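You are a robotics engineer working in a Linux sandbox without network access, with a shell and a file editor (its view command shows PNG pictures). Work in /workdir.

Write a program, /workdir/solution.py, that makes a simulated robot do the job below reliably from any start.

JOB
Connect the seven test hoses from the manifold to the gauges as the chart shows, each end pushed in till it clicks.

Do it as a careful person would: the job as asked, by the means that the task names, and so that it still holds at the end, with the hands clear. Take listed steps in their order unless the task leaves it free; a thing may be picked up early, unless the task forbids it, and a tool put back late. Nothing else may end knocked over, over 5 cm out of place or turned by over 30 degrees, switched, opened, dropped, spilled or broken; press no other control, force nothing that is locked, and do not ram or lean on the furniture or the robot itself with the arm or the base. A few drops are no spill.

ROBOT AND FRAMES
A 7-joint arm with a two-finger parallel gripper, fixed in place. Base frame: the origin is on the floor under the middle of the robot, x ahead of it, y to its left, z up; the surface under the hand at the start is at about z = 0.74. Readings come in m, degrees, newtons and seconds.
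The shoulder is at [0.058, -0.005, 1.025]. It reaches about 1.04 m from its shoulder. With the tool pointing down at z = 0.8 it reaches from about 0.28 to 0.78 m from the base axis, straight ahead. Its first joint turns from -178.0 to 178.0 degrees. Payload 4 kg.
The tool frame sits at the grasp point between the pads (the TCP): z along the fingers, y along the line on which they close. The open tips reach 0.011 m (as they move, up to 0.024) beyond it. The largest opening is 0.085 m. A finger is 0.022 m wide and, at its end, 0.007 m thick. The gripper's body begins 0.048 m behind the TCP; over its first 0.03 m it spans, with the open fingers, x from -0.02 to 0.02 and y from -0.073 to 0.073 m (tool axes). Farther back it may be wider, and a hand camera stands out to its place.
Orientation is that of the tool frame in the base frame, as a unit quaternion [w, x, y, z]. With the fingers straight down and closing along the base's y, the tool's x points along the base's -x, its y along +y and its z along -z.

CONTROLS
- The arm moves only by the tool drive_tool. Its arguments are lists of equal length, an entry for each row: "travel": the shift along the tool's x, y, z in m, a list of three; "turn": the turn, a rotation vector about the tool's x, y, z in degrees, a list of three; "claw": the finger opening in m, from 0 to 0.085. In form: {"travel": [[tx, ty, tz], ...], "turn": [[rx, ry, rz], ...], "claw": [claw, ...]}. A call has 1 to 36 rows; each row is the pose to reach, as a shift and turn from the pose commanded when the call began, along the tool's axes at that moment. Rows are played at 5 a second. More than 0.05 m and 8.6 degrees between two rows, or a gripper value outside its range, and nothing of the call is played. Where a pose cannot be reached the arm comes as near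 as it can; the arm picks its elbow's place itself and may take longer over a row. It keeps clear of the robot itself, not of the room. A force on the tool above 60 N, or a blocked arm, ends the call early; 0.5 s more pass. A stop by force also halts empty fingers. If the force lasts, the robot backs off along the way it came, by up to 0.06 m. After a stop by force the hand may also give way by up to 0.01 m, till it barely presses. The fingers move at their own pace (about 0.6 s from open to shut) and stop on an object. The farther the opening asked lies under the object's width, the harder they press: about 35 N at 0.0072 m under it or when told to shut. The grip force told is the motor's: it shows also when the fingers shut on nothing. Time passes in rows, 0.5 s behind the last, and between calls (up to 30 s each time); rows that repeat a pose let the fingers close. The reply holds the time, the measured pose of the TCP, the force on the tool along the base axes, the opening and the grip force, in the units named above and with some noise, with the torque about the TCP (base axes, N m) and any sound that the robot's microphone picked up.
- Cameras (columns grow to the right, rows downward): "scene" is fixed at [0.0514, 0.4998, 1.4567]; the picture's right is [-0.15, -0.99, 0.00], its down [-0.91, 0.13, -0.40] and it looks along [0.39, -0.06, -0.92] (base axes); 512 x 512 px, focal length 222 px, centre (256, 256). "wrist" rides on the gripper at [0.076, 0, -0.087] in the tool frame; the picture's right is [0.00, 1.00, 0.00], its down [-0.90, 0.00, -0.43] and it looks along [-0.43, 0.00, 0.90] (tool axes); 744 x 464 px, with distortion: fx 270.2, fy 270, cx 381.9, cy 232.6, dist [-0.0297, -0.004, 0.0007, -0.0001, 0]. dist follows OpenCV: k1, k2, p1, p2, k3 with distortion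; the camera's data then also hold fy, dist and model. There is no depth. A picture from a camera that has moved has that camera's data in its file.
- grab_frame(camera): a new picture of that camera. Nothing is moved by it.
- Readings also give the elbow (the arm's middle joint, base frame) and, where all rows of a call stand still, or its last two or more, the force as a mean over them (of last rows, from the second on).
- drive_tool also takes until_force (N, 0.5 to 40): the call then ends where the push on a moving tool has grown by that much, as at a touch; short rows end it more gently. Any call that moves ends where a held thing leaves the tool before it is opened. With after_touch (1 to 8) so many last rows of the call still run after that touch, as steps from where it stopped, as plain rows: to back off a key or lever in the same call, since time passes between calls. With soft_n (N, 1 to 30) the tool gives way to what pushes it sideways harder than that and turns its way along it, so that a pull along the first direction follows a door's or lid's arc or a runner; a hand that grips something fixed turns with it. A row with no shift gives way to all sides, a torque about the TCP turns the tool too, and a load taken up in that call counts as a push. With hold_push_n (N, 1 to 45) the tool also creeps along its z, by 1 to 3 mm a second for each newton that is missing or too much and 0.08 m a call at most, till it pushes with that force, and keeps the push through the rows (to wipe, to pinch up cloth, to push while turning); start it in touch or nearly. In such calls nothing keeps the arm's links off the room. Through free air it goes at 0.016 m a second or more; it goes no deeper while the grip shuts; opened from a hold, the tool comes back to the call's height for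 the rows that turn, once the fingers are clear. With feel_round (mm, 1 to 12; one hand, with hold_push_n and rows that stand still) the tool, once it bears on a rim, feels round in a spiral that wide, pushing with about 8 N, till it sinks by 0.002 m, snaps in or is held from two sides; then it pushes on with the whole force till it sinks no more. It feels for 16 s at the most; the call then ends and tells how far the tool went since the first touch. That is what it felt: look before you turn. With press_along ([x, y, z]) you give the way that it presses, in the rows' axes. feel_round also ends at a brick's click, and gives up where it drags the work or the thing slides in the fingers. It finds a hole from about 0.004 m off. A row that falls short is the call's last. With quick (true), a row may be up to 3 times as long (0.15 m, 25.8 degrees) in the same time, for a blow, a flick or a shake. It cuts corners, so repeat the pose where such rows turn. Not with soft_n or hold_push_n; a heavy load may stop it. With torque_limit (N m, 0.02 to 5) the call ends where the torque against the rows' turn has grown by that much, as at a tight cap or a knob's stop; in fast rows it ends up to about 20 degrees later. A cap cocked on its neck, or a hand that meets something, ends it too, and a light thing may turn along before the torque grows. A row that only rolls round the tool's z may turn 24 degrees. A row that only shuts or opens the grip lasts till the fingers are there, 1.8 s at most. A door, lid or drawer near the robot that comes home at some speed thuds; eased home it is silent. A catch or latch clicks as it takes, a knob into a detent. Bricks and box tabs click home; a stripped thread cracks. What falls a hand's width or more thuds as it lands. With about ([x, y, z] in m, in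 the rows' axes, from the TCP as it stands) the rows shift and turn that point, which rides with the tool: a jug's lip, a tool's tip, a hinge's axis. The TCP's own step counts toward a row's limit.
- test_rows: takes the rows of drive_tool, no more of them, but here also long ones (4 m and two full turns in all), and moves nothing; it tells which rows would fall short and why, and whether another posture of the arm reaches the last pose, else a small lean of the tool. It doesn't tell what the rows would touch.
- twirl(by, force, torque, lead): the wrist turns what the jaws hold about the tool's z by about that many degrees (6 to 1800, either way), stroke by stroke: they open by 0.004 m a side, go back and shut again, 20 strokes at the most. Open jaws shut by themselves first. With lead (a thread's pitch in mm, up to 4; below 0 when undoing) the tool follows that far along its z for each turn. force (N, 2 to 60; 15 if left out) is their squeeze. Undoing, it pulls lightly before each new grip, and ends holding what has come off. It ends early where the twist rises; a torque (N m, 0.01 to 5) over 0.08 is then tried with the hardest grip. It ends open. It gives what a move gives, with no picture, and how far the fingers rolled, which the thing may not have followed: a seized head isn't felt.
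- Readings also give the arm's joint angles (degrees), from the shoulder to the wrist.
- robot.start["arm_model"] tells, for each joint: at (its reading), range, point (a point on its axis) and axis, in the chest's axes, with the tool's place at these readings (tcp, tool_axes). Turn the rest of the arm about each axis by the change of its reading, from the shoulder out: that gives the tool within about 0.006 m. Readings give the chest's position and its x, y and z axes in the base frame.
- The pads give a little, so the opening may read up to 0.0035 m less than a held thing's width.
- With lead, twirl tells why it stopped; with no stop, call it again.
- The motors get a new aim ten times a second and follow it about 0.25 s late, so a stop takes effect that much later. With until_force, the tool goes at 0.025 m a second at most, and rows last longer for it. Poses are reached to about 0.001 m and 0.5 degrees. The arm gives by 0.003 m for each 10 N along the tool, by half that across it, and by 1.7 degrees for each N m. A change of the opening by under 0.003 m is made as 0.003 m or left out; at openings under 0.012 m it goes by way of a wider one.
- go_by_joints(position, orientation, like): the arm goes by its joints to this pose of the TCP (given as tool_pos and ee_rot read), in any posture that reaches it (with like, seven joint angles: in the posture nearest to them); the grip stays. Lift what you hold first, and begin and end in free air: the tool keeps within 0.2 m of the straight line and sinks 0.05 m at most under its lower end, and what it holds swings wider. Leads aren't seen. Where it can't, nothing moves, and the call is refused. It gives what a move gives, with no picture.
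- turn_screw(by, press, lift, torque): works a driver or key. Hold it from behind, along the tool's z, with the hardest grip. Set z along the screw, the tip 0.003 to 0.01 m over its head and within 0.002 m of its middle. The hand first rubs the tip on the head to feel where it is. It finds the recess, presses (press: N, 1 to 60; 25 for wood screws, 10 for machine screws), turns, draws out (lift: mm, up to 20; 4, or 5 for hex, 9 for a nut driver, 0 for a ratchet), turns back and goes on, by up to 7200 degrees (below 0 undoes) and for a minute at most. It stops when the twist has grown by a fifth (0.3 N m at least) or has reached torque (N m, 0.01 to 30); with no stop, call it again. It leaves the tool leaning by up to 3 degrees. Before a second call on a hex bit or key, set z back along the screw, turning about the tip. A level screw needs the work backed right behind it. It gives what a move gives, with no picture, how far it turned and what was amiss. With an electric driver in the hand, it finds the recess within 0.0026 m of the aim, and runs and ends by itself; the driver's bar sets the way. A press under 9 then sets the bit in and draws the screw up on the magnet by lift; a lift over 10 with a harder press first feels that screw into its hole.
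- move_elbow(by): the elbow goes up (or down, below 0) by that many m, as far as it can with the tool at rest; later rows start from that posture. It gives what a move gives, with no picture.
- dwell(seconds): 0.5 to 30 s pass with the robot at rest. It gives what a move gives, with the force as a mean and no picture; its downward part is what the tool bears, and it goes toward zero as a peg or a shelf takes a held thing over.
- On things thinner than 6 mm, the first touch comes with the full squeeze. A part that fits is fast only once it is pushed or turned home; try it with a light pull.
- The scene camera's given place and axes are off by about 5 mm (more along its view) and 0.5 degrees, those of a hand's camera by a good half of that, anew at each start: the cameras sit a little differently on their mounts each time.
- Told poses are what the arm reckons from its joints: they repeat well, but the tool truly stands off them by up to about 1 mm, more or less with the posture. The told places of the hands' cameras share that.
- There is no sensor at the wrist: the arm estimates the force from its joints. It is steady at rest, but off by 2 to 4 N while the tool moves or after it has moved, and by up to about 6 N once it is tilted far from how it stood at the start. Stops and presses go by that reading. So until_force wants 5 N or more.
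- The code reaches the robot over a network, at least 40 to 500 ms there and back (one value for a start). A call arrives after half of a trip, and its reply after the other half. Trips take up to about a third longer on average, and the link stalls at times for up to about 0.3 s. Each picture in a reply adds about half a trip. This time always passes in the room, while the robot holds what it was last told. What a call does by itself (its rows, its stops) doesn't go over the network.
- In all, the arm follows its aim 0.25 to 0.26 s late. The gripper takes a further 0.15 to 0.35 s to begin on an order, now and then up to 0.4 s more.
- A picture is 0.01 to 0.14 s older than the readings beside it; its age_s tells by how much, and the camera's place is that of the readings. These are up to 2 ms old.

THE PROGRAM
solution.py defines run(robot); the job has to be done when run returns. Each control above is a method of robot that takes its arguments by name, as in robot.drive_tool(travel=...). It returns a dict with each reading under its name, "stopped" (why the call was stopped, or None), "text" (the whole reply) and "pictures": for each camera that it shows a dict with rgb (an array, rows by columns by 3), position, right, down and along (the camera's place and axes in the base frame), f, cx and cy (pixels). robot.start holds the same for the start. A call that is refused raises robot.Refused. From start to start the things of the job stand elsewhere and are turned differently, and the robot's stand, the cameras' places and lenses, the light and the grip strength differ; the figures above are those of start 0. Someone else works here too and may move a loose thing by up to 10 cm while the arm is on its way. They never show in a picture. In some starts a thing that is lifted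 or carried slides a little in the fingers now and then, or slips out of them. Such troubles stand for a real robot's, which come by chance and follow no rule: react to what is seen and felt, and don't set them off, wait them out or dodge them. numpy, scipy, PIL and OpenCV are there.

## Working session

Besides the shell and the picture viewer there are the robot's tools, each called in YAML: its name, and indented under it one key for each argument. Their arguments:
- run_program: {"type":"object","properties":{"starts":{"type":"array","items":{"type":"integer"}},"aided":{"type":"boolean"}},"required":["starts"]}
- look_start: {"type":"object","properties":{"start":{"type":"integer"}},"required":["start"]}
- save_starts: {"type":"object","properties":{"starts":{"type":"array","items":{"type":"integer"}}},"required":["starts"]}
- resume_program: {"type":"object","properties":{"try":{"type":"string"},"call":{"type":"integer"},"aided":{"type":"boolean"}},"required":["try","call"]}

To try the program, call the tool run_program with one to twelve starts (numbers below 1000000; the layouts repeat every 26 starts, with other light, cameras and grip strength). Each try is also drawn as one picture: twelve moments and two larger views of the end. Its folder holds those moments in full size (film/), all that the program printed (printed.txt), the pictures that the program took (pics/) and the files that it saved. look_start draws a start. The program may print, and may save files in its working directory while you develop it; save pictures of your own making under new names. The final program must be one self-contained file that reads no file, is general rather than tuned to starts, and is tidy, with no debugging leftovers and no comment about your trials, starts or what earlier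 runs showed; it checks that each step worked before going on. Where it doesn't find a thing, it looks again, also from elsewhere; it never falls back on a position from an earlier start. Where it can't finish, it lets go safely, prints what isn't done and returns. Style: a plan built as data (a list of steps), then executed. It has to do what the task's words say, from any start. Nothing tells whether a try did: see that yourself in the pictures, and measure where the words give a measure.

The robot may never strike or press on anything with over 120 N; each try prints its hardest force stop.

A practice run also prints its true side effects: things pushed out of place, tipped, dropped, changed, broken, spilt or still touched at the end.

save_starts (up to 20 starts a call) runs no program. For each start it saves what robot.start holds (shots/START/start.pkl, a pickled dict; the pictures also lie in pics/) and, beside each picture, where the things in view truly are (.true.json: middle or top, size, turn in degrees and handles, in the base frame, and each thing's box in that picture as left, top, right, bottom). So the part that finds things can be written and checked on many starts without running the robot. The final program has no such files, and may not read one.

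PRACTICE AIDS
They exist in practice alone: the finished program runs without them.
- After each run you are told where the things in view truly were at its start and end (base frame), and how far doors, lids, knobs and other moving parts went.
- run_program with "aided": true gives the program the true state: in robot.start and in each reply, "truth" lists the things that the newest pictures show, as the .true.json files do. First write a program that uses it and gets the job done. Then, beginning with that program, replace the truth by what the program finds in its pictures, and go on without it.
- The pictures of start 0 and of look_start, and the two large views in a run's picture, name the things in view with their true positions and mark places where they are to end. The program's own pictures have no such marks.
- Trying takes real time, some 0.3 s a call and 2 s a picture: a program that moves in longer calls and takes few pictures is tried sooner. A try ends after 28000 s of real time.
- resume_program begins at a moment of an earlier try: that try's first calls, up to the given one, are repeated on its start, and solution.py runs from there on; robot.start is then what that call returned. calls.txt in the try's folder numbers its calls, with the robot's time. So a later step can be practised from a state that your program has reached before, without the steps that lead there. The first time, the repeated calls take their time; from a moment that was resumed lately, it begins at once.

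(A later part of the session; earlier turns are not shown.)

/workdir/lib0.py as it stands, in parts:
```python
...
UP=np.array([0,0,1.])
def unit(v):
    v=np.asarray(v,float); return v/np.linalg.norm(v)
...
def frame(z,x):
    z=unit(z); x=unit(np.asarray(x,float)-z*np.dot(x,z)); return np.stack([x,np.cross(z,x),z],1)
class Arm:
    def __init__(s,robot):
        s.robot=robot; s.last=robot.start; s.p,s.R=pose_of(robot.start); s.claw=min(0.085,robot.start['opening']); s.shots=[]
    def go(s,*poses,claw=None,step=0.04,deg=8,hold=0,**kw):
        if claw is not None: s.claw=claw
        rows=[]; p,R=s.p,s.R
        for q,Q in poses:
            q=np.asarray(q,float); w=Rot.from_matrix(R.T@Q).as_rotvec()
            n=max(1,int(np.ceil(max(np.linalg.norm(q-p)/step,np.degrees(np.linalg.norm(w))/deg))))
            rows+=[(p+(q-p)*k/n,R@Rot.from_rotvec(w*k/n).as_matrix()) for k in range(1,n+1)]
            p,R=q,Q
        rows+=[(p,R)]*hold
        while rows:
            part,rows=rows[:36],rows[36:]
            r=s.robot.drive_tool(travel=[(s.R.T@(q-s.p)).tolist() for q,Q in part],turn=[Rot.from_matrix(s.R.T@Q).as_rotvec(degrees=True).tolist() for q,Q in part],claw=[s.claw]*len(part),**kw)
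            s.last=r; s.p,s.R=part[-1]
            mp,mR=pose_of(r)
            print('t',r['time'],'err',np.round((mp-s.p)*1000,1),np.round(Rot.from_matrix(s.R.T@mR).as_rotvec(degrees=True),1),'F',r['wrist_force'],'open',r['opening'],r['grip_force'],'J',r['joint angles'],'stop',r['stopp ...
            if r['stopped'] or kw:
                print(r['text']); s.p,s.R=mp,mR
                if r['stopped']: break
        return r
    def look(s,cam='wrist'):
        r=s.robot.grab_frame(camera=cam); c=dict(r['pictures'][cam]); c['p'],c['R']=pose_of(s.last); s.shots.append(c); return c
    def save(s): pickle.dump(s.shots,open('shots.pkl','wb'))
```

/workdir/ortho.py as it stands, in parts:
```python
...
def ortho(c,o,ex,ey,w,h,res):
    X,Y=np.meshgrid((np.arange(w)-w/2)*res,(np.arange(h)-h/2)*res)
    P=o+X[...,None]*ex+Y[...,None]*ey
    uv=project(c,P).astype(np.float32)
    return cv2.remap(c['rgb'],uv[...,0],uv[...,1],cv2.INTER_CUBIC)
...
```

```bash
cd /workdir
python3 - <<'EOF'
s=open('/workdir/lib0.py').read()
s=s.replace("class Arm:",'''def rodr(a,t):
    K=np.array([[0,-a[2],a[1]],[a[2],0,-a[0]],[-a[1],a[0],0]]); return np.eye(3)+np.sin(t)*K+(1-np.cos(t))*K@K
class Kin:
    def __init__(s,start):
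        m=start['arm_model']; C=np.array(start['chest axes']).T; o=np.array(start['chest position'])
        s.at=np.radians(m['at']); s.lim=np.radians(m['range']); s.pt=np.array(m['point'])@C.T+o
        s.ax=np.array([unit(C@a) for a in np.array(m['axis'])]); s.tcp=C@np.array(m['tcp'])+o; s.R=C@np.array(m['tool_axes']).T
    def fk(s,q):
        R=np.eye(3); t=np.zeros(3); P=[];A=[]
        for i in range(7):
            P.append(R@s.pt[i]+t); A.append(R@s.ax[i]); Q=rodr(s.ax[i],q[i]-s.at[i]); t=R@(s.pt[i]-Q@s.pt[i])+t; R=R@Q
        return R@s.tcp+t,R@s.R,np.array(P),np.array(A)
    def ik(s,p,R,q0,it=60):
        q=np.array(q0,float)
        for k in range(it):
            tp,tR,P,A=s.fk(q); e=np.r_[p-tp,0.3*Rot.from_matrix(R@tR.T).as_rotvec()]
            J=np.vstack([np.cross(A,tp-P).T,0.3*A.T]); Ji=J.T@np.linalg.inv(J@J.T+1e-4*np.eye(6))
            g=np.zeros(7); g[2]=-0.3*q[2]*(k<it-10)
            dq=Ji@e+(np.eye(7)-Ji@J)@g; dq*=min(1,0.4/max(1e-9,abs(dq).max()))
            q=np.clip(q+dq,s.lim[:,0]+0.03,s.lim[:,1]-0.03)
        return q,np.linalg.norm(e)
class Arm:''')
s=s.replace("s.shots=[]\n","s.shots=[]; s.kin=Kin(robot.start) if 'arm_model' in robot.start else None\n")
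s=s.replace("""            if r['stopped'] or kw:
                print(r['text']); s.p,s.R=mp,mR
                if r['stopped']: break
""","""            extra=[l for l in r['text'].split('\\n') if l.split(':')[0] not in ('time','tool_pos','ee_rot','wrist_force','torque','opening','grip_force','joint angles','elbow','chest position','chest axes') and not l.startswith('joints allow')]
            if extra: print('   >>',extra)
            if 'out of reach' in r['text']: s.save(); raise SystemExit('short')
            if r['stopped'] or kw:
                s.p,s.R=mp,mR
                if r['stopped']: break
""")
s=s.replace(",'stop',r['stopped'],list(r.get('pictures',{})))",")")
s=s.replace("    def look(s","""    def joints(s,p,R):
        q,e=s.kin.ik(p,R,[-np.arctan2(p[1],p[0]-0.06)*np.sign(-s.kin.ax[0][2]),0.5,0,1.5,0,1.1,0]); print('ik',np.degrees(q).round(),e)
        x,y,z,w=Rot.from_matrix(R).as_quat()
        r=s.robot.go_by_joints(position=list(map(float,p)),orientation=[w,x,y,z],like=np.degrees(q).tolist()); s.last=r; s.p,s.R=np.array(p),R
        print('joints',r['time'],r['joint angles'],r['tool_pos'],r['text'].split('\\n')[-1])
    def look(s""")
open('/workdir/lib0.py','w').write(s)
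EOF
cat > e2.py <<'EOF'
O=np.array([0.3241,0.4801,0.74]); EX=np.array([0.7099,-0.7043,0]); EY=np.array([0.7043,0.7099,0])
def B(x,y,z): return O+x*EX+y*EY+z*UP
def run(robot):
    a=Arm(robot)
    R0=frame(-UP,EY)
    a.joints(B(0,-0.05,0.25),R0); a.look()
    a.go((B(0.0225,0,0.09),R0),(B(0.0225,0,0.08),R0),claw=0.017,hold=2)
    a.go((B(0.0225,0,0.05),R0),until_force=6,step=0.002)
    r=robot.dwell(seconds=0.5); print(r['tool_pos'],r['wrist_force'])
    a.go((B(0.0225,0,0.15),R0))
    c=np.array([0.106,0.58,0.7475]); p=np.array([np.cos(np.radians(-40)),np.sin(np.radians(-40)),0])
    t=np.radians(55); z=p*np.sin(t)-UP*np.cos(t); R=frame(z,p)
    C1=c+p*(0.013-0.016); C1[2]=0.7415
    tcp=C1+0.011*R[:,0]-0.0244*z
    a.go((tcp+0.1*UP,R),claw=0.03); a.look()
    a.go((tcp+0.03*UP,R)); a.look()
    a.go((tcp,R),hold=1); a.look()
    a.go((tcp,R),claw=0.0,hold=1); a.look()
    a.go((tcp+0.05*UP,R)); a.look(); a.look('scene')
    a.go((tcp+0.12*UP,R)); a.look(); a.look('scene')
    R2=Rot.from_rotvec(np.cross(p,-UP)*np.pi/2).as_matrix()@R
    a.go((tcp+0.12*UP,R2)); a.look(); a.look('scene')
    a.go((B(-0.09,0,0.12),R2)); a.look(); a.look('scene')
    a.go((B(-0.09,0,0.35),R2),hold=8); a.look(); a.look('scene')
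    a.save()
EOF
cat lib0.py e2.py > solution.py
```

```text
(no output)
```

run_program:
  starts: [0]

```text
start 0: the program crashed; ended at 21 s after 7 calls; force stops 0; side effects: none; picture: runs/006_start0/film.png
truly, at the start (base frame, m): red test hose middle [0.469, 0.242, 0.743]; red hose plug middle [0.378, 0.301, 0.747], turned 126.0 degrees; red hose plug middle [0.406, 0.33, 0.747], turned 141.0 degrees; blue test hose middle [0.013, 0.634, 0.743]; blue hose plug middle [0.079, 0.549, 0.747], turned 139.0 degrees; blue hose plug middle [0.106, 0.58, 0.747], turned 147.0 degrees; yellow test hose middle [0.691, 0.388, 0.743]; yellow hose plug middle [0.593, 0.433, 0.747], turned 148.0 degrees; yellow hose plug middle [0.616, 0.466, 0.747], turned 145.0 degrees; green test hose middle [0.14, 0.784, 0.744]; green hose plug middle [0.229, 0.724, 0.748], turned -22.0 degrees; green hose plug middle [0.248, 0.761, 0.747], turned 175.0 degrees; white test hose middle [0.533, 0.184, 0.745]; white hose plug middle [0.432, 0.217, 0.747], turned 90.0 degrees; white hose plug middle [0.448, 0.25, 0.748], turned -27.0 degrees; orange test hose middle [0.155, 0.73, 0.745]
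truly, at the end (base frame, m): red test hose middle [0.469, 0.242, 0.743]; red hose plug middle [0.378, 0.301, 0.747], turned 126.0 degrees; red hose plug middle [0.406, 0.33, 0.747], turned 141.0 degrees; blue test hose middle [0.013, 0.634, 0.743]; blue hose plug middle [0.079, 0.549, 0.747], turned 139.0 degrees; blue hose plug middle [0.106, 0.58, 0.747], turned 147.0 degrees; yellow test hose middle [0.691, 0.388, 0.743]; yellow hose plug middle [0.593, 0.433, 0.747], turned 148.0 degrees; yellow hose plug middle [0.616, 0.466, 0.747], turned 145.0 degrees; green test hose middle [0.14, 0.784, 0.744]; green hose plug middle [0.229, 0.724, 0.748], turned -22.0 degrees; green hose plug middle [0.248, 0.761, 0.747], turned 175.0 degrees; white test hose middle [0.533, 0.184, 0.745]; white hose plug middle [0.432, 0.217, 0.747], turned 90.0 degrees; white hose plug middle [0.448, 0.25, 0.748], turned -27.0 degrees; orange test hose middle [0.155, 0.73, 0.745]
ik [ 63.  28.   0.  79.   0.  72. -17.] 2.4438617682950394e-16
joints 8.8 [61.9, 28.4, -1.0, 79.3, 0.5, 72.1, -17.6] [0.2892, 0.4446, 0.9903] chest axes: [[1.0, 0.0, 0.0], [0.0, 1.0, 0.0], [0.0, 0.0, 1.0]]
t 11.8 err [-0.2  0.3 -0.3] [-0.2 -0.2 -0.2] F [0.2, -0.7, 1.3] open 0.0176 0.1 J [58.2, 44.8, -1.1, 83.4, 1.1, 52.1, -14.2]
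   >> ['mean force: [-0.14, -0.72, 0.77]']
t 14.6 err [-0.3  0.1 16. ] [-0.2 -0.2 -0.2] F [-1.2, -1.5, 1.4] open 0.0176 0.0 J [58.2, 46.0, -1.1, 83.9, 1.1, 50.3, -14.3]
   >> ["stopped in row 10: the force on the tool changed by as much as was asked; the commanded pose now lies on the row's line, as far along as the tool got"]
[0.3399, 0.4646, 0.806] [-0.9, -1.3, 1.0]
t 17.4 err [-0.1 -0.3  0.5] [0.1 0.1 0.1] F [-1.5, -2.2, -0.5] open 0.0176 0.0 J [57.9, 39.1, -1.5, 79.7, 1.0, 61.0, -14.4]
t 21.1 err [ 18.7 -11.4   4. ] [ 4.8 -4.3 -5.7] F [-2.2, -1.8, -0.1] open 0.0304 0.1 J [105.0, 80.7, 30.9, 15.4, 10.4, 117.7, -120.0]
   >> ['out of reach, approached as far as the arm can: row 13 (row 13: joint 6 at its end (1 is at the shoulder); short by 0.022 m and 9.0 degrees)']
short
```

```bash
cd /workdir; cat > e2.py <<'EOF'
O=np.array([0.3241,0.4801,0.74]); EX=np.array([0.7099,-0.7043,0]); EY=np.array([0.7043,0.7099,0])
def B(x,y,z): return O+x*EX+y*EY+z*UP
def run(robot):
    a=Arm(robot)
    c=np.array([0.378,0.301,0.7475]); p=np.array([np.cos(np.radians(136)),np.sin(np.radians(136)),0])
    t=np.radians(50); z=p*np.sin(t)-UP*np.cos(t); R=frame(z,p)
    C1=c+p*(0.013-0.017); C1[2]=0.7415
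    tcp=C1+0.011*R[:,0]-0.0244*z
    a.joints(tcp+0.2*UP,R)
    a.go((tcp+0.1*UP,R),claw=0.03); a.look()
    a.go((tcp+0.03*UP,R)); a.look()
    a.go((tcp,R),hold=1); a.look()
    a.go((tcp,R),claw=0.0,hold=1); a.look()
    a.go((tcp+0.05*UP,R)); a.look(); a.look('scene')
    a.go((tcp+0.14*UP,R)); a.look(); a.look('scene')
    R2=Rot.from_rotvec(np.cross(p,-UP)*np.pi/2).as_matrix()@R
    a.go((tcp+0.14*UP,R2)); a.look(); a.look('scene')
    a.go((B(0.0,-0.06,0.14),R2)); a.look(); a.look('scene')
    a.go((B(-0.135,0,0.10),R2)); a.look(); a.look('scene')
    a.go((B(-0.135,-0.08,0.38),R2),hold=8); a.look(); a.look('scene')
    a.save()
EOF
cat lib0.py e2.py > solution.py
```

```text
(no output)
```

run_program:
  starts: [0]

```text
start 0: the program crashed; ended at 29 s after 25 calls; force stops 0; side effects: th red hose a is still touched; picture: runs/007_start0/film.png
truly, at the start (base frame, m): red test hose middle [0.469, 0.242, 0.743]; red hose plug middle [0.378, 0.301, 0.747], turned 126.0 degrees; red hose plug middle [0.406, 0.33, 0.747], turned 141.0 degrees; blue test hose middle [0.013, 0.634, 0.743]; blue hose plug middle [0.079, 0.549, 0.747], turned 139.0 degrees; blue hose plug middle [0.106, 0.58, 0.747], turned 147.0 degrees; yellow test hose middle [0.691, 0.388, 0.743]; yellow hose plug middle [0.593, 0.433, 0.747], turned 148.0 degrees; yellow hose plug middle [0.616, 0.466, 0.747], turned 145.0 degrees; green test hose middle [0.14, 0.784, 0.744]; green hose plug middle [0.229, 0.724, 0.748], turned -22.0 degrees; green hose plug middle [0.248, 0.761, 0.747], turned 175.0 degrees; white test hose middle [0.533, 0.184, 0.745]; white hose plug middle [0.432, 0.217, 0.747], turned 90.0 degrees; white hose plug middle [0.448,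 0.25, 0.748], turned -27.0 degrees; orange test hose middle [0.155, 0.73, 0.745]
truly, at the end (base frame, m): red test hose middle [0.241, 0.452, 0.938]; red hose plug middle [0.203, 0.524, 1.013], turned -44.0 degrees; red hose plug middle [0.282, 0.391, 0.764], turned 128.0 degrees; blue hose plug middle [0.079, 0.549, 0.747], turned 139.0 degrees; blue hose plug middle [0.106, 0.58, 0.747], turned 147.0 degrees; yellow test hose middle [0.691, 0.388, 0.743]; yellow hose plug middle [0.593, 0.433, 0.747], turned 148.0 degrees; yellow hose plug middle [0.616, 0.466, 0.747], turned 145.0 degrees; white test hose middle [0.3, 0.277, 0.694]; white hose plug middle [0.29, 0.401, 0.784], turned 11.0 degrees; orange hose plug middle [0.165, 0.623, 0.747], turned 22.0 degrees; orange hose plug middle [0.205, 0.633, 0.748], turned 104.0 degrees; black test hose middle [0.554, 0.295, 0.743]; black hose plug middle [0.508, 0.392, 0.747], turned 123.0 degrees
ik [ 14.  39.  -0.  88. -41.  87. 137.] 5.382686732112174e-16
joints 4.0 [13.2, 38.8, -1.6, 87.9, -39.6, 86.0, 136.5] [0.389, 0.2901, 0.9653] chest axes: [[1.0, 0.0, 0.0], [0.0, 1.0, 0.0], [0.0, 0.0, 1.0]]
t 5.9 err [-0.2 -0.   0.3] [0.2 0.  0.2] F [0.7, 0.7, 0.2] open 0.0304 0.0 J [13.0, 48.3, -1.7, 91.7, -40.8, 76.1, 144.9]
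t 7.6 err [0.1 0.3 0.1] [0.2 0.  0.2] F [0.2, 1.3, 1.6] open 0.0304 0.0 J [12.8, 56.1, -2.0, 91.7, -42.0, 70.2, 150.2]
t 9.3 err [ 0.3 -0.3  0.2] [0.2 0.  0.2] F [-0.2, -1.3, 0.0] open 0.0304 0.0 J [12.4, 59.6, -2.6, 91.2, -42.2, 67.7, 152.0]
t 11.3 err [ 0.1 -0.2  0.1] [0.2 0.  0.2] F [-0.3, -1.5, 0.2] open 0.0173 35.1 J [12.4, 59.6, -2.5, 91.2, -42.2, 67.6, 152.0]
   >> ['mean force: [-0.38, -1.57, 0.3]']
t 13.0 err [-0.6 -0.3 -0.5] [0.2 0.  0.2] F [1.5, 0.1, 0.8] open 0.0173 34.6 J [13.0, 53.7, -1.7, 92.2, -41.7, 71.6, 148.9]
t 15.4 err [-0.1 -0.3 -0.1] [0.2 0.  0.2] F [-0.2, 0.8, 0.8] open 0.0173 34.5 J [13.2, 44.3, -1.4, 90.7, -40.3, 80.1, 141.7]
t 19.5 err [0.4 0.2 0.4] [ 0.1 -0.1 -0. ] F [-2.3, -0.7, 0.6] open 0.0173 35.2 J [86.2, 38.2, 30.6, 100.2, 24.1, 58.5, 61.3]
t 22.3 err [-0.3 -0.4 -0.6] [ 0.2 -0.2 -0. ] F [-0.4, -1.4, 1.0] open 0.0173 34.8 J [95.1, 51.7, 25.2, 75.1, 15.1, 77.8, 54.7]
t 25.0 err [-0.4  0.9  0.2] [ 0.2 -0.1  0. ] F [-1.5, -2.2, 1.6] open 0.0173 34.5 J [92.4, 75.1, 23.4, 26.4, 9.5, 104.5, 55.3]
t 28.4 err [ 18.2  17.6 -91.1] [-0.2  0.   0.2] F [-2.2, -1.6, -1.5] open 0.0173 35.1 J [100.2, 60.6, 43.7, 28.2, -0.6, 117.6, 66.7]
   >> ['out of reach, approached as far as the arm can: row 6 (row 6: joint 6 at its end (1 is at the shoulder); short by 0.021 m and 0.0 degrees)']
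short
```

```bash
cd /workdir; python3 -c "
import pickle, numpy as np, cv2
S=pickle.load(open('runs/007_start0/shots.pkl','rb'))
W=[s['rgb'][...,::-1] for s in S if 'dist' in s]
C=[cv2.resize(s['rgb'][120:320,180:380,::-1],(372,372),interpolation=cv2.INTER_CUBIC) for s in S if 'dist' not in s]
cv2.imwrite('v/a.png',np.vstack([np.hstack([W[1],W[3]]),np.hstack([W[5],W[8]]),np.hstack(C[1:5])]))
"
```

```text
(no output)
```

View /workdir/v/a.png

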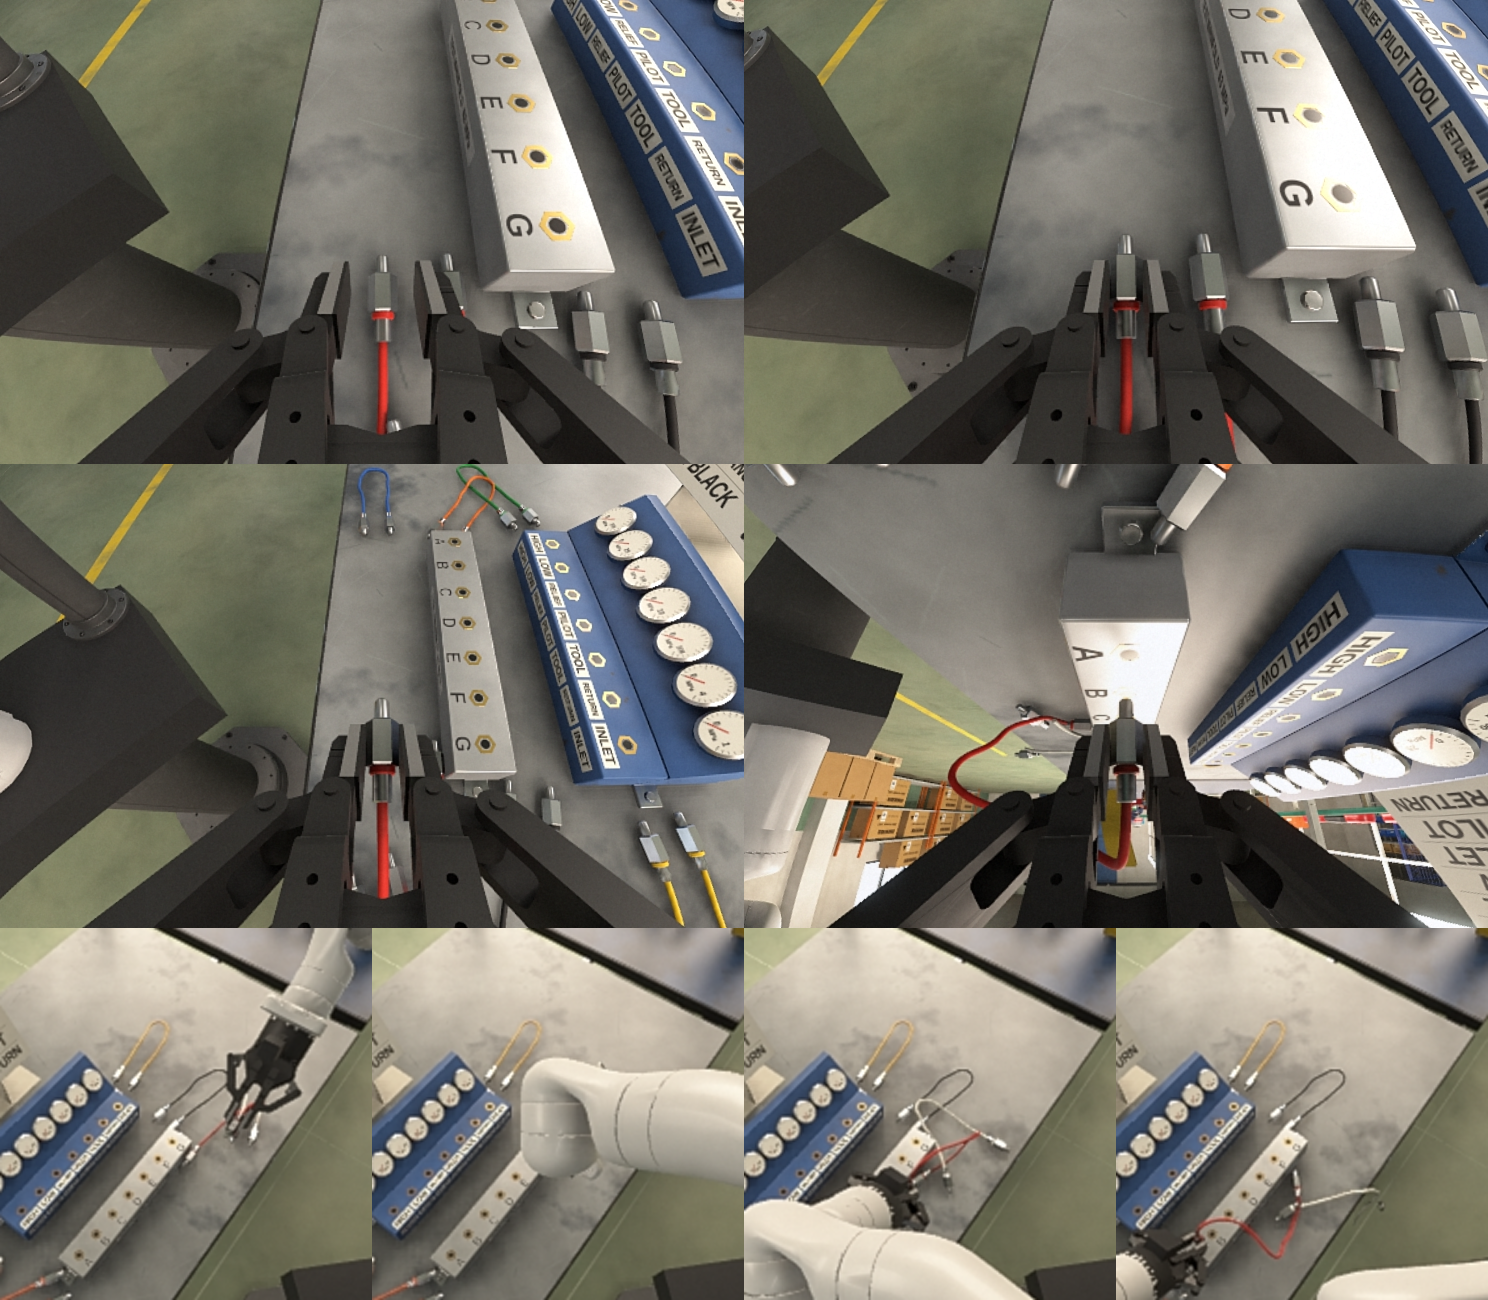

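View /workdir/runs/007_start0/film.png

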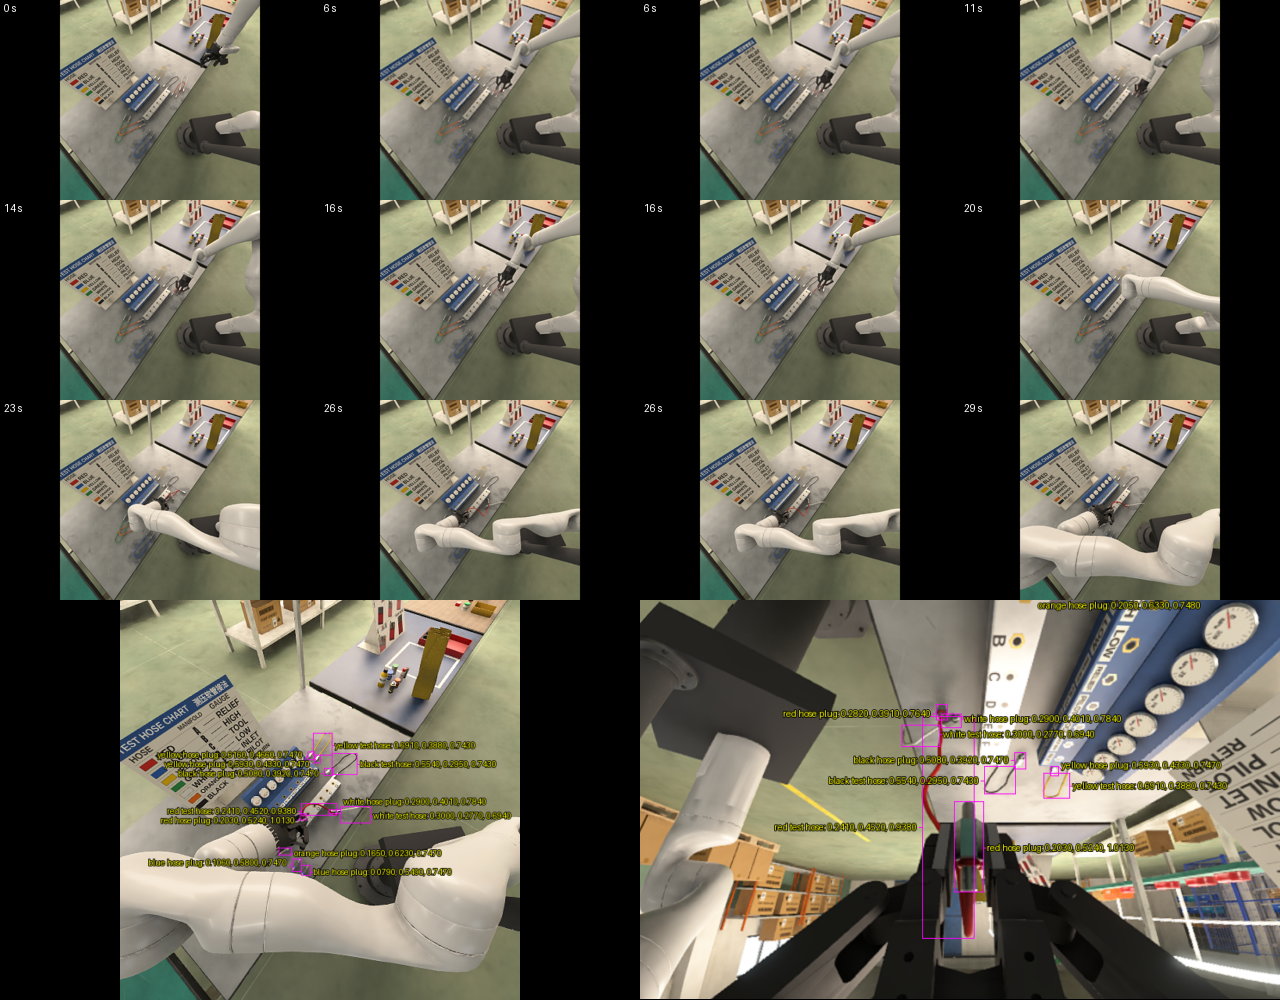

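```bash
cd /workdir; python3 -c "
from ortho import *
ims=[]
for i in [11,4,5,13,19,22,23,17]:
    d=pickle.load(open(f'shots/{i}/start.pkl','rb')); s=d['pictures']['scene']
    p=np.array(d['tool_pos']); al=p+[-0.03,0,0.09]-s['position']; al/=np.linalg.norm(al); r=np.cross(al,[0,0,1]); r/=np.linalg.norm(r); dn=np.cross(al,r)
    o=p+[-0.03,0,0.09]
    im=ortho(s,o,r,dn,400,400,0.0008).copy()
    im=(255*(im/255.)**0.6).astype(np.uint8)
    def pp(P):
        v=P-s['position']; v=s['position']+v*((o-s['position'])@al)/(v@al)-o; return (int(200+v@r/0.0008),int(200+v@dn/0.0008))
    cam=d['pictures']['wrist']['position']
    cv2.circle(im,pp(cam),3,(255,0,0),-1); cv2.line(im,pp(cam-[0,0.03,0]),pp(cam+[0,0.03,0]),(0,255,0),1); cv2.line(im,pp(p),pp(p+[0,0,0.2]),(0,255,255),1)
    ims.append(im[...,::-1])
S=pickle.load(open('runs/004_start0/shots.pkl','rb'))
S2=pickle.load(open('runs/007_start0/shots.pkl','rb')); W=[s for s in S2 if 'dist' in s]
O=np.array([0.3241,0.4801,0.74]); EX=np.array([0.7099,-0.7043,0]); EY=np.array([0.7043,0.7099,0])
d=pickle.load(open('shots/0/start.pkl','rb'))
row=[]
for c in [d['pictures']['wrist'],W[5]]:
    im=ortho(c,O+0.158*EX+0.2*EY+[0,0,0.07],EY,np.array([0,0,-1.]),800,500,0.0004).copy()
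    for y in range(6,36,2): cv2.line(im,(int(400+(y/100-0.2)/0.0004),0),(int(400+(y/100-0.2)/0.0004),500),(255,0,0) if y%10==0 else (90,90,90),1)
    for z in range(0,18,2): cv2.line(im,(0,int(250-(z/100-0.07)/0.0004)),(800,int(250-(z/100-0.07)/0.0004)),(255,0,0) if z%10==0 else (90,90,90),1)
    row.append(im[...,::-1])
cv2.imwrite('v/a.png',np.vstack([np.hstack(ims[:4]),np.hstack(ims[4:]),np.hstack(row)]))
"
```

```text
(no output)
```

View /workdir/v/a.png

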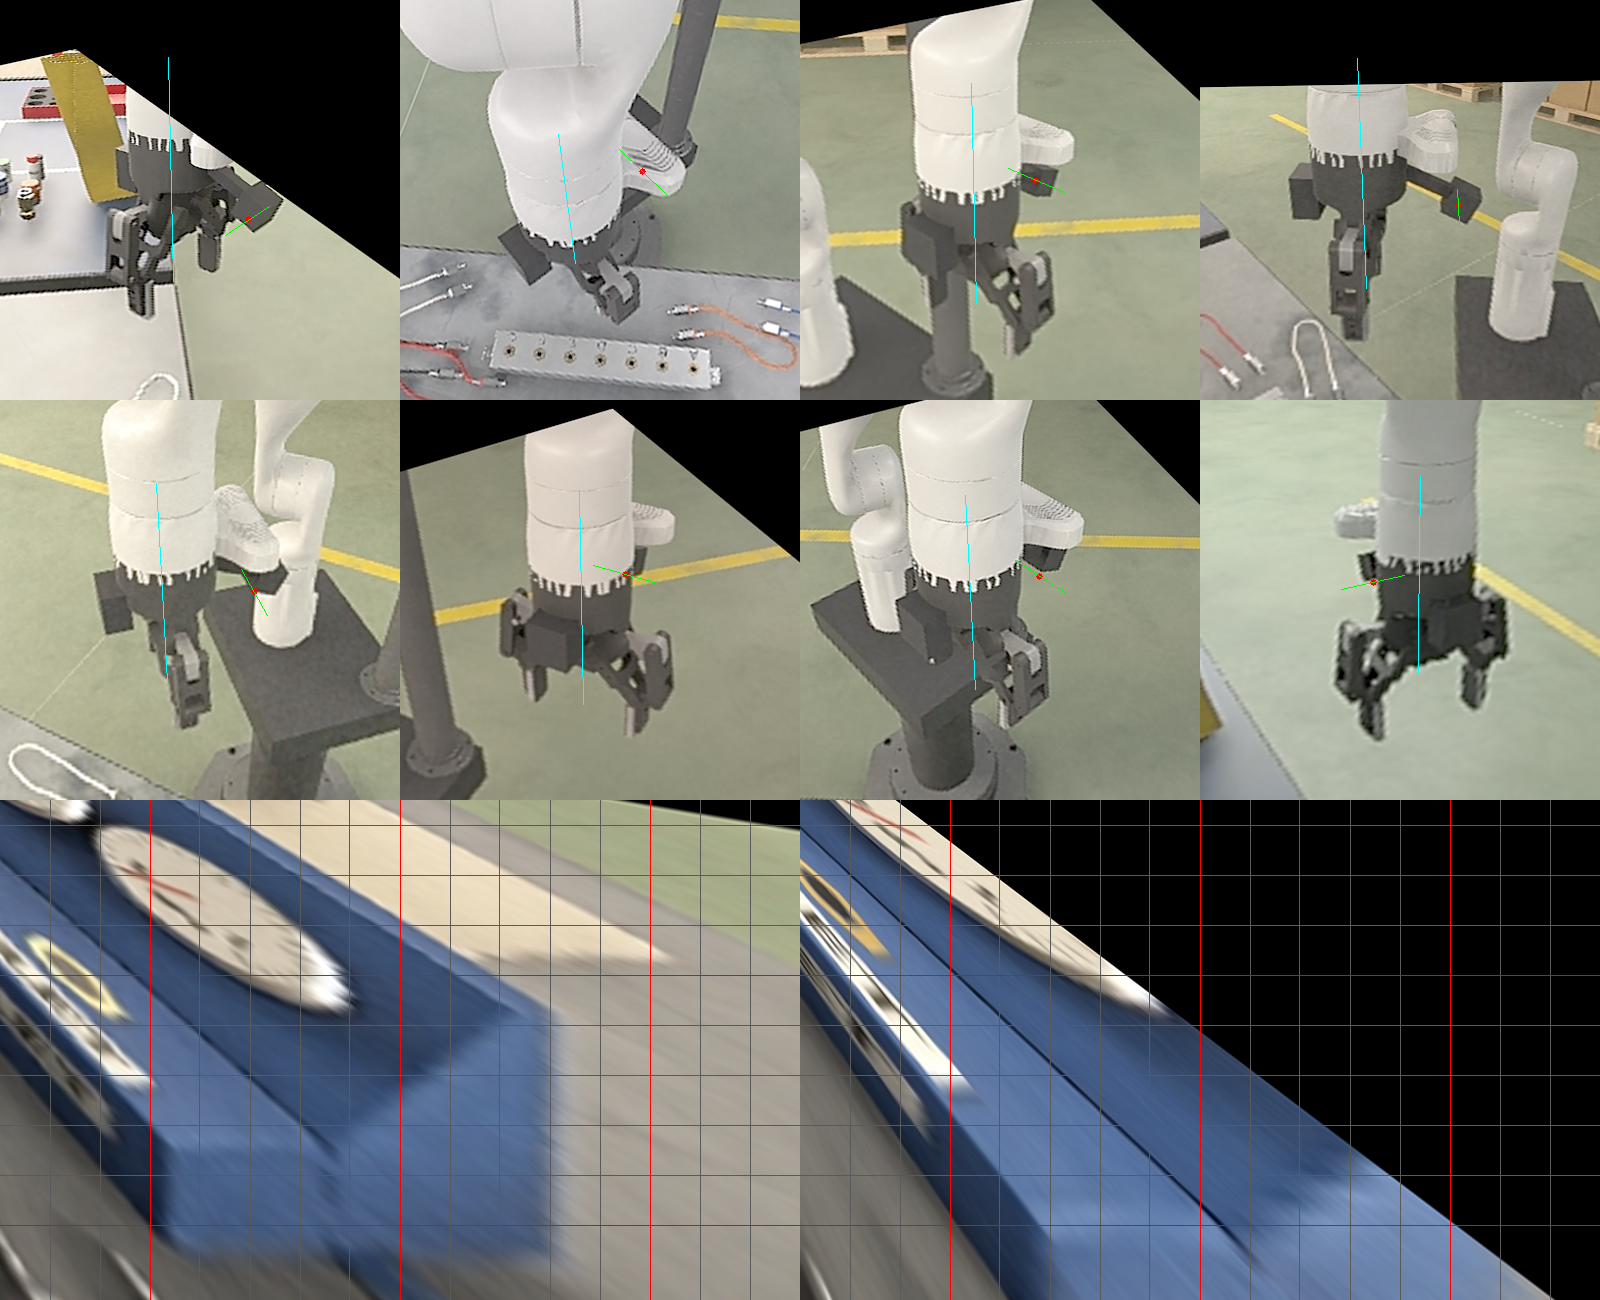

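```bash
cd /workdir
cat > e3.py <<'EOF'
O=np.array([0.3241,0.4801,0.74]); EX=np.array([0.7099,-0.7043,0]); EY=np.array([0.7043,0.7099,0])
def B(x,y,z): return O+x*EX+y*EY+z*UP
def hd(d): return np.array([np.cos(np.radians(d)),np.sin(np.radians(d)),0])
def view(target,dirn,dist,xv):
    al=unit(dirn); dn=-unit(xv-al*np.dot(xv,al)); rt=np.cross(dn,al)
    C=np.stack([rt,dn,al],1); Ct=np.array([[0,1,0],[-0.9025,0,-0.4306],[-0.4306,0,0.9025]]).T
    R=C@Ct.T; p=target-al*dist-R@np.array([0.077,0,-0.087]); return p,R
def pick(a,c,p,tilt):
    t=np.radians(tilt); z=p*np.sin(t)-UP*np.cos(t); R=frame(z,p)
    C1=c+p*(0.013-0.003-0.022*np.cos(t)); C1[2]=0.7415
    tcp=C1+0.011*R[:,0]-0.0244*z
    a.joints(tcp+0.2*UP,R)
    a.go((tcp+0.03*UP,R),claw=0.03)
    a.go((tcp,R),hold=1)
    a.go((tcp,R),claw=0.0,hold=1); a.look()
    a.go((tcp+0.08*UP,R))
    return R.T@(c+0.025*p-tcp),R.T@p
def upright(tip,d,at,lean):
    R=frame(-UP,lean)@frame(d,[1,0,0]).T
    return at-R@tip,R
def insert(a,tip,d,port,lean):
    a.go(upright(tip,d,port+0.07*UP,lean)); 
    a.go(upright(tip,d,port+0.02*UP,lean)); a.look()
    a.go(upright(tip,d,port+0.003*UP,lean)); a.look()
    a.go((a.p,a.R),hold=9,hold_push_n=26,feel_round=4,press_along=d.tolist()); a.look()
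    print('tip',(a.p+a.R@tip-port)*1000, a.last['text'])
    a.go((a.p,a.R),claw=0.03,hold=1); a.look()
    a.go((a.p-0.05*a.R[:,2],a.R)); a.look()
    a.go((a.p+0.1*UP,a.R)); a.look(); 
def run(robot):
    a=Arm(robot)
    tip,d=pick(a,np.array([0.432,0.217,0.7475]),hd(151),50)
    a.go((a.p+0.05*UP,a.R))
    insert(a,tip,d,B(0.1365,0.131,0.042),unit(-EX-0.5*EY))
    a.go((a.p+0.05*UP,a.R),claw=0.085)
    a.go(view(B(0.15,0.03,0.05),-UP+0.2*EX,0.3,-EX)); a.look(); a.look('scene')
    a.go(view(B(0.15,0.03,0.05),-UP+1.3*EX,0.28,-EX)); a.look()
    a.save()
EOF
cat lib0.py e3.py > solution.py
```

```text
(no output)
```

run_program:
  starts: [0]

```text
start 0: the program ran to its end; ended at 40 s after 26 calls; force stops 0; side effects: none; picture: runs/008_start0/film.png
truly, at the start (base frame, m): red test hose middle [0.469, 0.242, 0.743]; red hose plug middle [0.378, 0.301, 0.747], turned 126.0 degrees; red hose plug middle [0.406, 0.33, 0.747], turned 141.0 degrees; blue test hose middle [0.013, 0.634, 0.743]; blue hose plug middle [0.079, 0.549, 0.747], turned 139.0 degrees; blue hose plug middle [0.106, 0.58, 0.747], turned 147.0 degrees; yellow test hose middle [0.691, 0.388, 0.743]; yellow hose plug middle [0.593, 0.433, 0.747], turned 148.0 degrees; yellow hose plug middle [0.616, 0.466, 0.747], turned 145.0 degrees; green test hose middle [0.14, 0.784, 0.744]; green hose plug middle [0.229, 0.724, 0.748], turned -22.0 degrees; green hose plug middle [0.248, 0.761, 0.747], turned 175.0 degrees; white test hose middle [0.533, 0.184, 0.745]; white hose plug middle [0.432, 0.217, 0.747], turned 90.0 degrees; white hose plug middle [0.448, 0.25, 0.748], turned -27.0 degrees; orange test hose middle [0.155, 0.73, 0.745]
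truly, at the end (base frame, m): red test hose middle [0.471, 0.243, 0.743]; red hose plug middle [0.379, 0.3, 0.747], turned 105.0 degrees; red hose plug middle [0.407, 0.33, 0.747], turned 151.0 degrees; blue test hose middle [0.013, 0.634, 0.743]; blue hose plug middle [0.079, 0.549, 0.747], turned 139.0 degrees; blue hose plug middle [0.106, 0.58, 0.747], turned 147.0 degrees; yellow test hose middle [0.691, 0.388, 0.743]; yellow hose plug middle [0.593, 0.433, 0.747], turned 148.0 degrees; yellow hose plug middle [0.616, 0.466, 0.747], turned 145.0 degrees; green test hose middle [0.14, 0.784, 0.744]; green hose plug middle [0.229, 0.724, 0.748], turned -22.0 degrees; green hose plug middle [0.248, 0.761, 0.747], turned 175.0 degrees; white test hose middle [0.531, 0.377, 0.841]; white hose plug middle [0.513, 0.477, 0.8], turned -22.0 degrees; white hose plug middle [0.458, 0.293, 0.756], turned -110.0 degrees; orange test hose middle [0.155, 0.73, 0.745]
55.8]
   >> ['mean force: [0.93, 1.03, 4.1]']
t 10.0 err [-0.3 -0.5  0.5] [-0.1  0.  -0. ] F [-0.5, 1.1, 0.5] open 0.0173 34.9 J [9.5, 58.2, 1.3, 71.5, -29.0, 93.4, 152.6]
t 11.2 err [-0.1 -0.5 -0.4] [-0.2  0.2 -0.2] F [0.3, 1.0, 0.3] open 0.0173 34.4 J [9.0, 54.1, 0.4, 70.3, -28.6, 97.9, 149.6]
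t 14.4 err [-0.6  0.7  0. ] [ 0.2  0.1 -0. ] F [-0.2, -0.1, 0.5] open 0.0173 35.0 J [81.3, 54.0, 33.2, 69.9, 16.0, 54.9, 91.2]
t 15.6 err [ 0.3 -0.2  0. ] [ 0.  -0.2  0.2] F [-1.1, -1.8, 1.0] open 0.0173 35.2 J [82.0, 58.3, 34.1, 72.2, 15.0, 49.4, 88.4]
t 17.1 err [0.1 0.8 0.9] [ 0.  -0.2  0.2] F [-2.5, -0.5, 1.3] open 0.0173 35.1 J [81.9, 59.8, 33.7, 72.3, 15.0, 48.1, 87.3]
t 25.3 err [ -0.9   0.4 -19.1] [ 0.  -9.   0.4] F [-2.6, -2.1, 4.4] open 0.0173 34.3 J [87.8, 66.1, 39.1, 73.5, 19.3, 46.2, 77.8]
   >> ['mean force: [-2.63, -0.58, 15.13]', 'the tool went since the first touch: [-0.0009, 0.0003, -0.0131]', 'stopped in row 10: it sank and bears again, or is held from two sides; the commanded pose is now the measured one']
tip [  5.01910759  -1.53118428 -12.7080167 ] time: 25.3
tool_pos: [0.4952, 0.483, 0.8067]
ee_rot: [0.41, 0.147, 0.898, -0.065]
wrist_force: [-2.6, -2.1, 4.4]
mean force: [-2.63, -0.58, 15.13]
torque: [0.57, 0.01, 0.38]
opening: 0.0173
grip_force: 34.3
joint angles: [87.8, 66.1, 39.1, 73.5, 19.3, 46.2, 77.8]
elbow: [0.0821, 0.386, 1.1918]
joints allow a turn about the tool's z of: [300.0, -120.0]
the tool went since the first touch: [-0.0009, 0.0003, -0.0131]
chest position: [-0.0001, -0.0001, 1.0248]
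chest axes: [[1.0, 0.0, 0.0], [0.0, 1.0, 0.0], [0.0, 0.0, 1.0]]
stopped in row 10: it sank and bears again, or is held from two sides; the commanded pose is now the measured one
t 27.3 err [ 0.4  0.1 -0.9] [0.1 0.1 0.1] F [-1.6, -0.7, 2.7] open 0.0294 0.2 J [87.7, 66.2, 39.0, 73.4, 19.2, 46.2, 77.9]
   >> ['mean force: [-2.1, -1.35, 3.66]']
t 29.0 err [ 1.  -0.6 -0.9] [0.1 0.1 0.1] F [-0.8, -3.2, 1.3] open 0.0294 0.0 J [91.2, 62.7, 38.8, 73.7, 19.6, 50.9, 77.6]
t 30.9 err [0.5 0.1 0. ] [-0.2  0.3  0.1] F [-1.6, -1.7, 0.4] open 0.0294 0.0 J [91.3, 53.9, 39.7, 70.6, 20.4, 59.3, 84.8]
t 33.1 err [ 0.8  0.1 -1. ] [0.  0.5 0.1] F [-2.3, -2.2, 0.4] open 0.0851 0.0 J [90.5, 50.1, 39.1, 67.2, 21.3, 64.5, 88.2]
t 35.8 err [ 1.5 -0.2 -0.6] [0.  0.3 0. ] F [-1.7, 0.0, 1.2] open 0.0851 0.0 J [47.5, 38.2, 19.3, 67.1, -26.2, 80.9, 108.6]
t 38.9 err [ 0.6 -0.1 -0.6] [-0.2  0.4 -0. ] F [-2.0, -1.3, 0.6] open 0.0851 0.2 J [83.7, 50.8, 32.1, 62.3, 1.3, 78.9, 74.3]
```

```bash
cd /workdir; python3 -c "
import pickle, numpy as np, cv2
S=pickle.load(open('runs/008_start0/shots.pkl','rb'))
W=[s['rgb'][...,::-1] for s in S if 'dist' in s]
z=lambda w: cv2.resize(w[150:382,289:475],None,fx=2,fy=2,interpolation=cv2.INTER_CUBIC)
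cv2.imwrite('v/a.png',np.vstack([np.hstack([z(W[1]),z(W[2]),z(W[3]),z(W[4])]),np.hstack([W[5],W[6]]),np.hstack([W[7],W[8]])]))
"; grep -i -n "sound\|click" runs/008_start0/printed.txt | head
```

```text
(no output)
```

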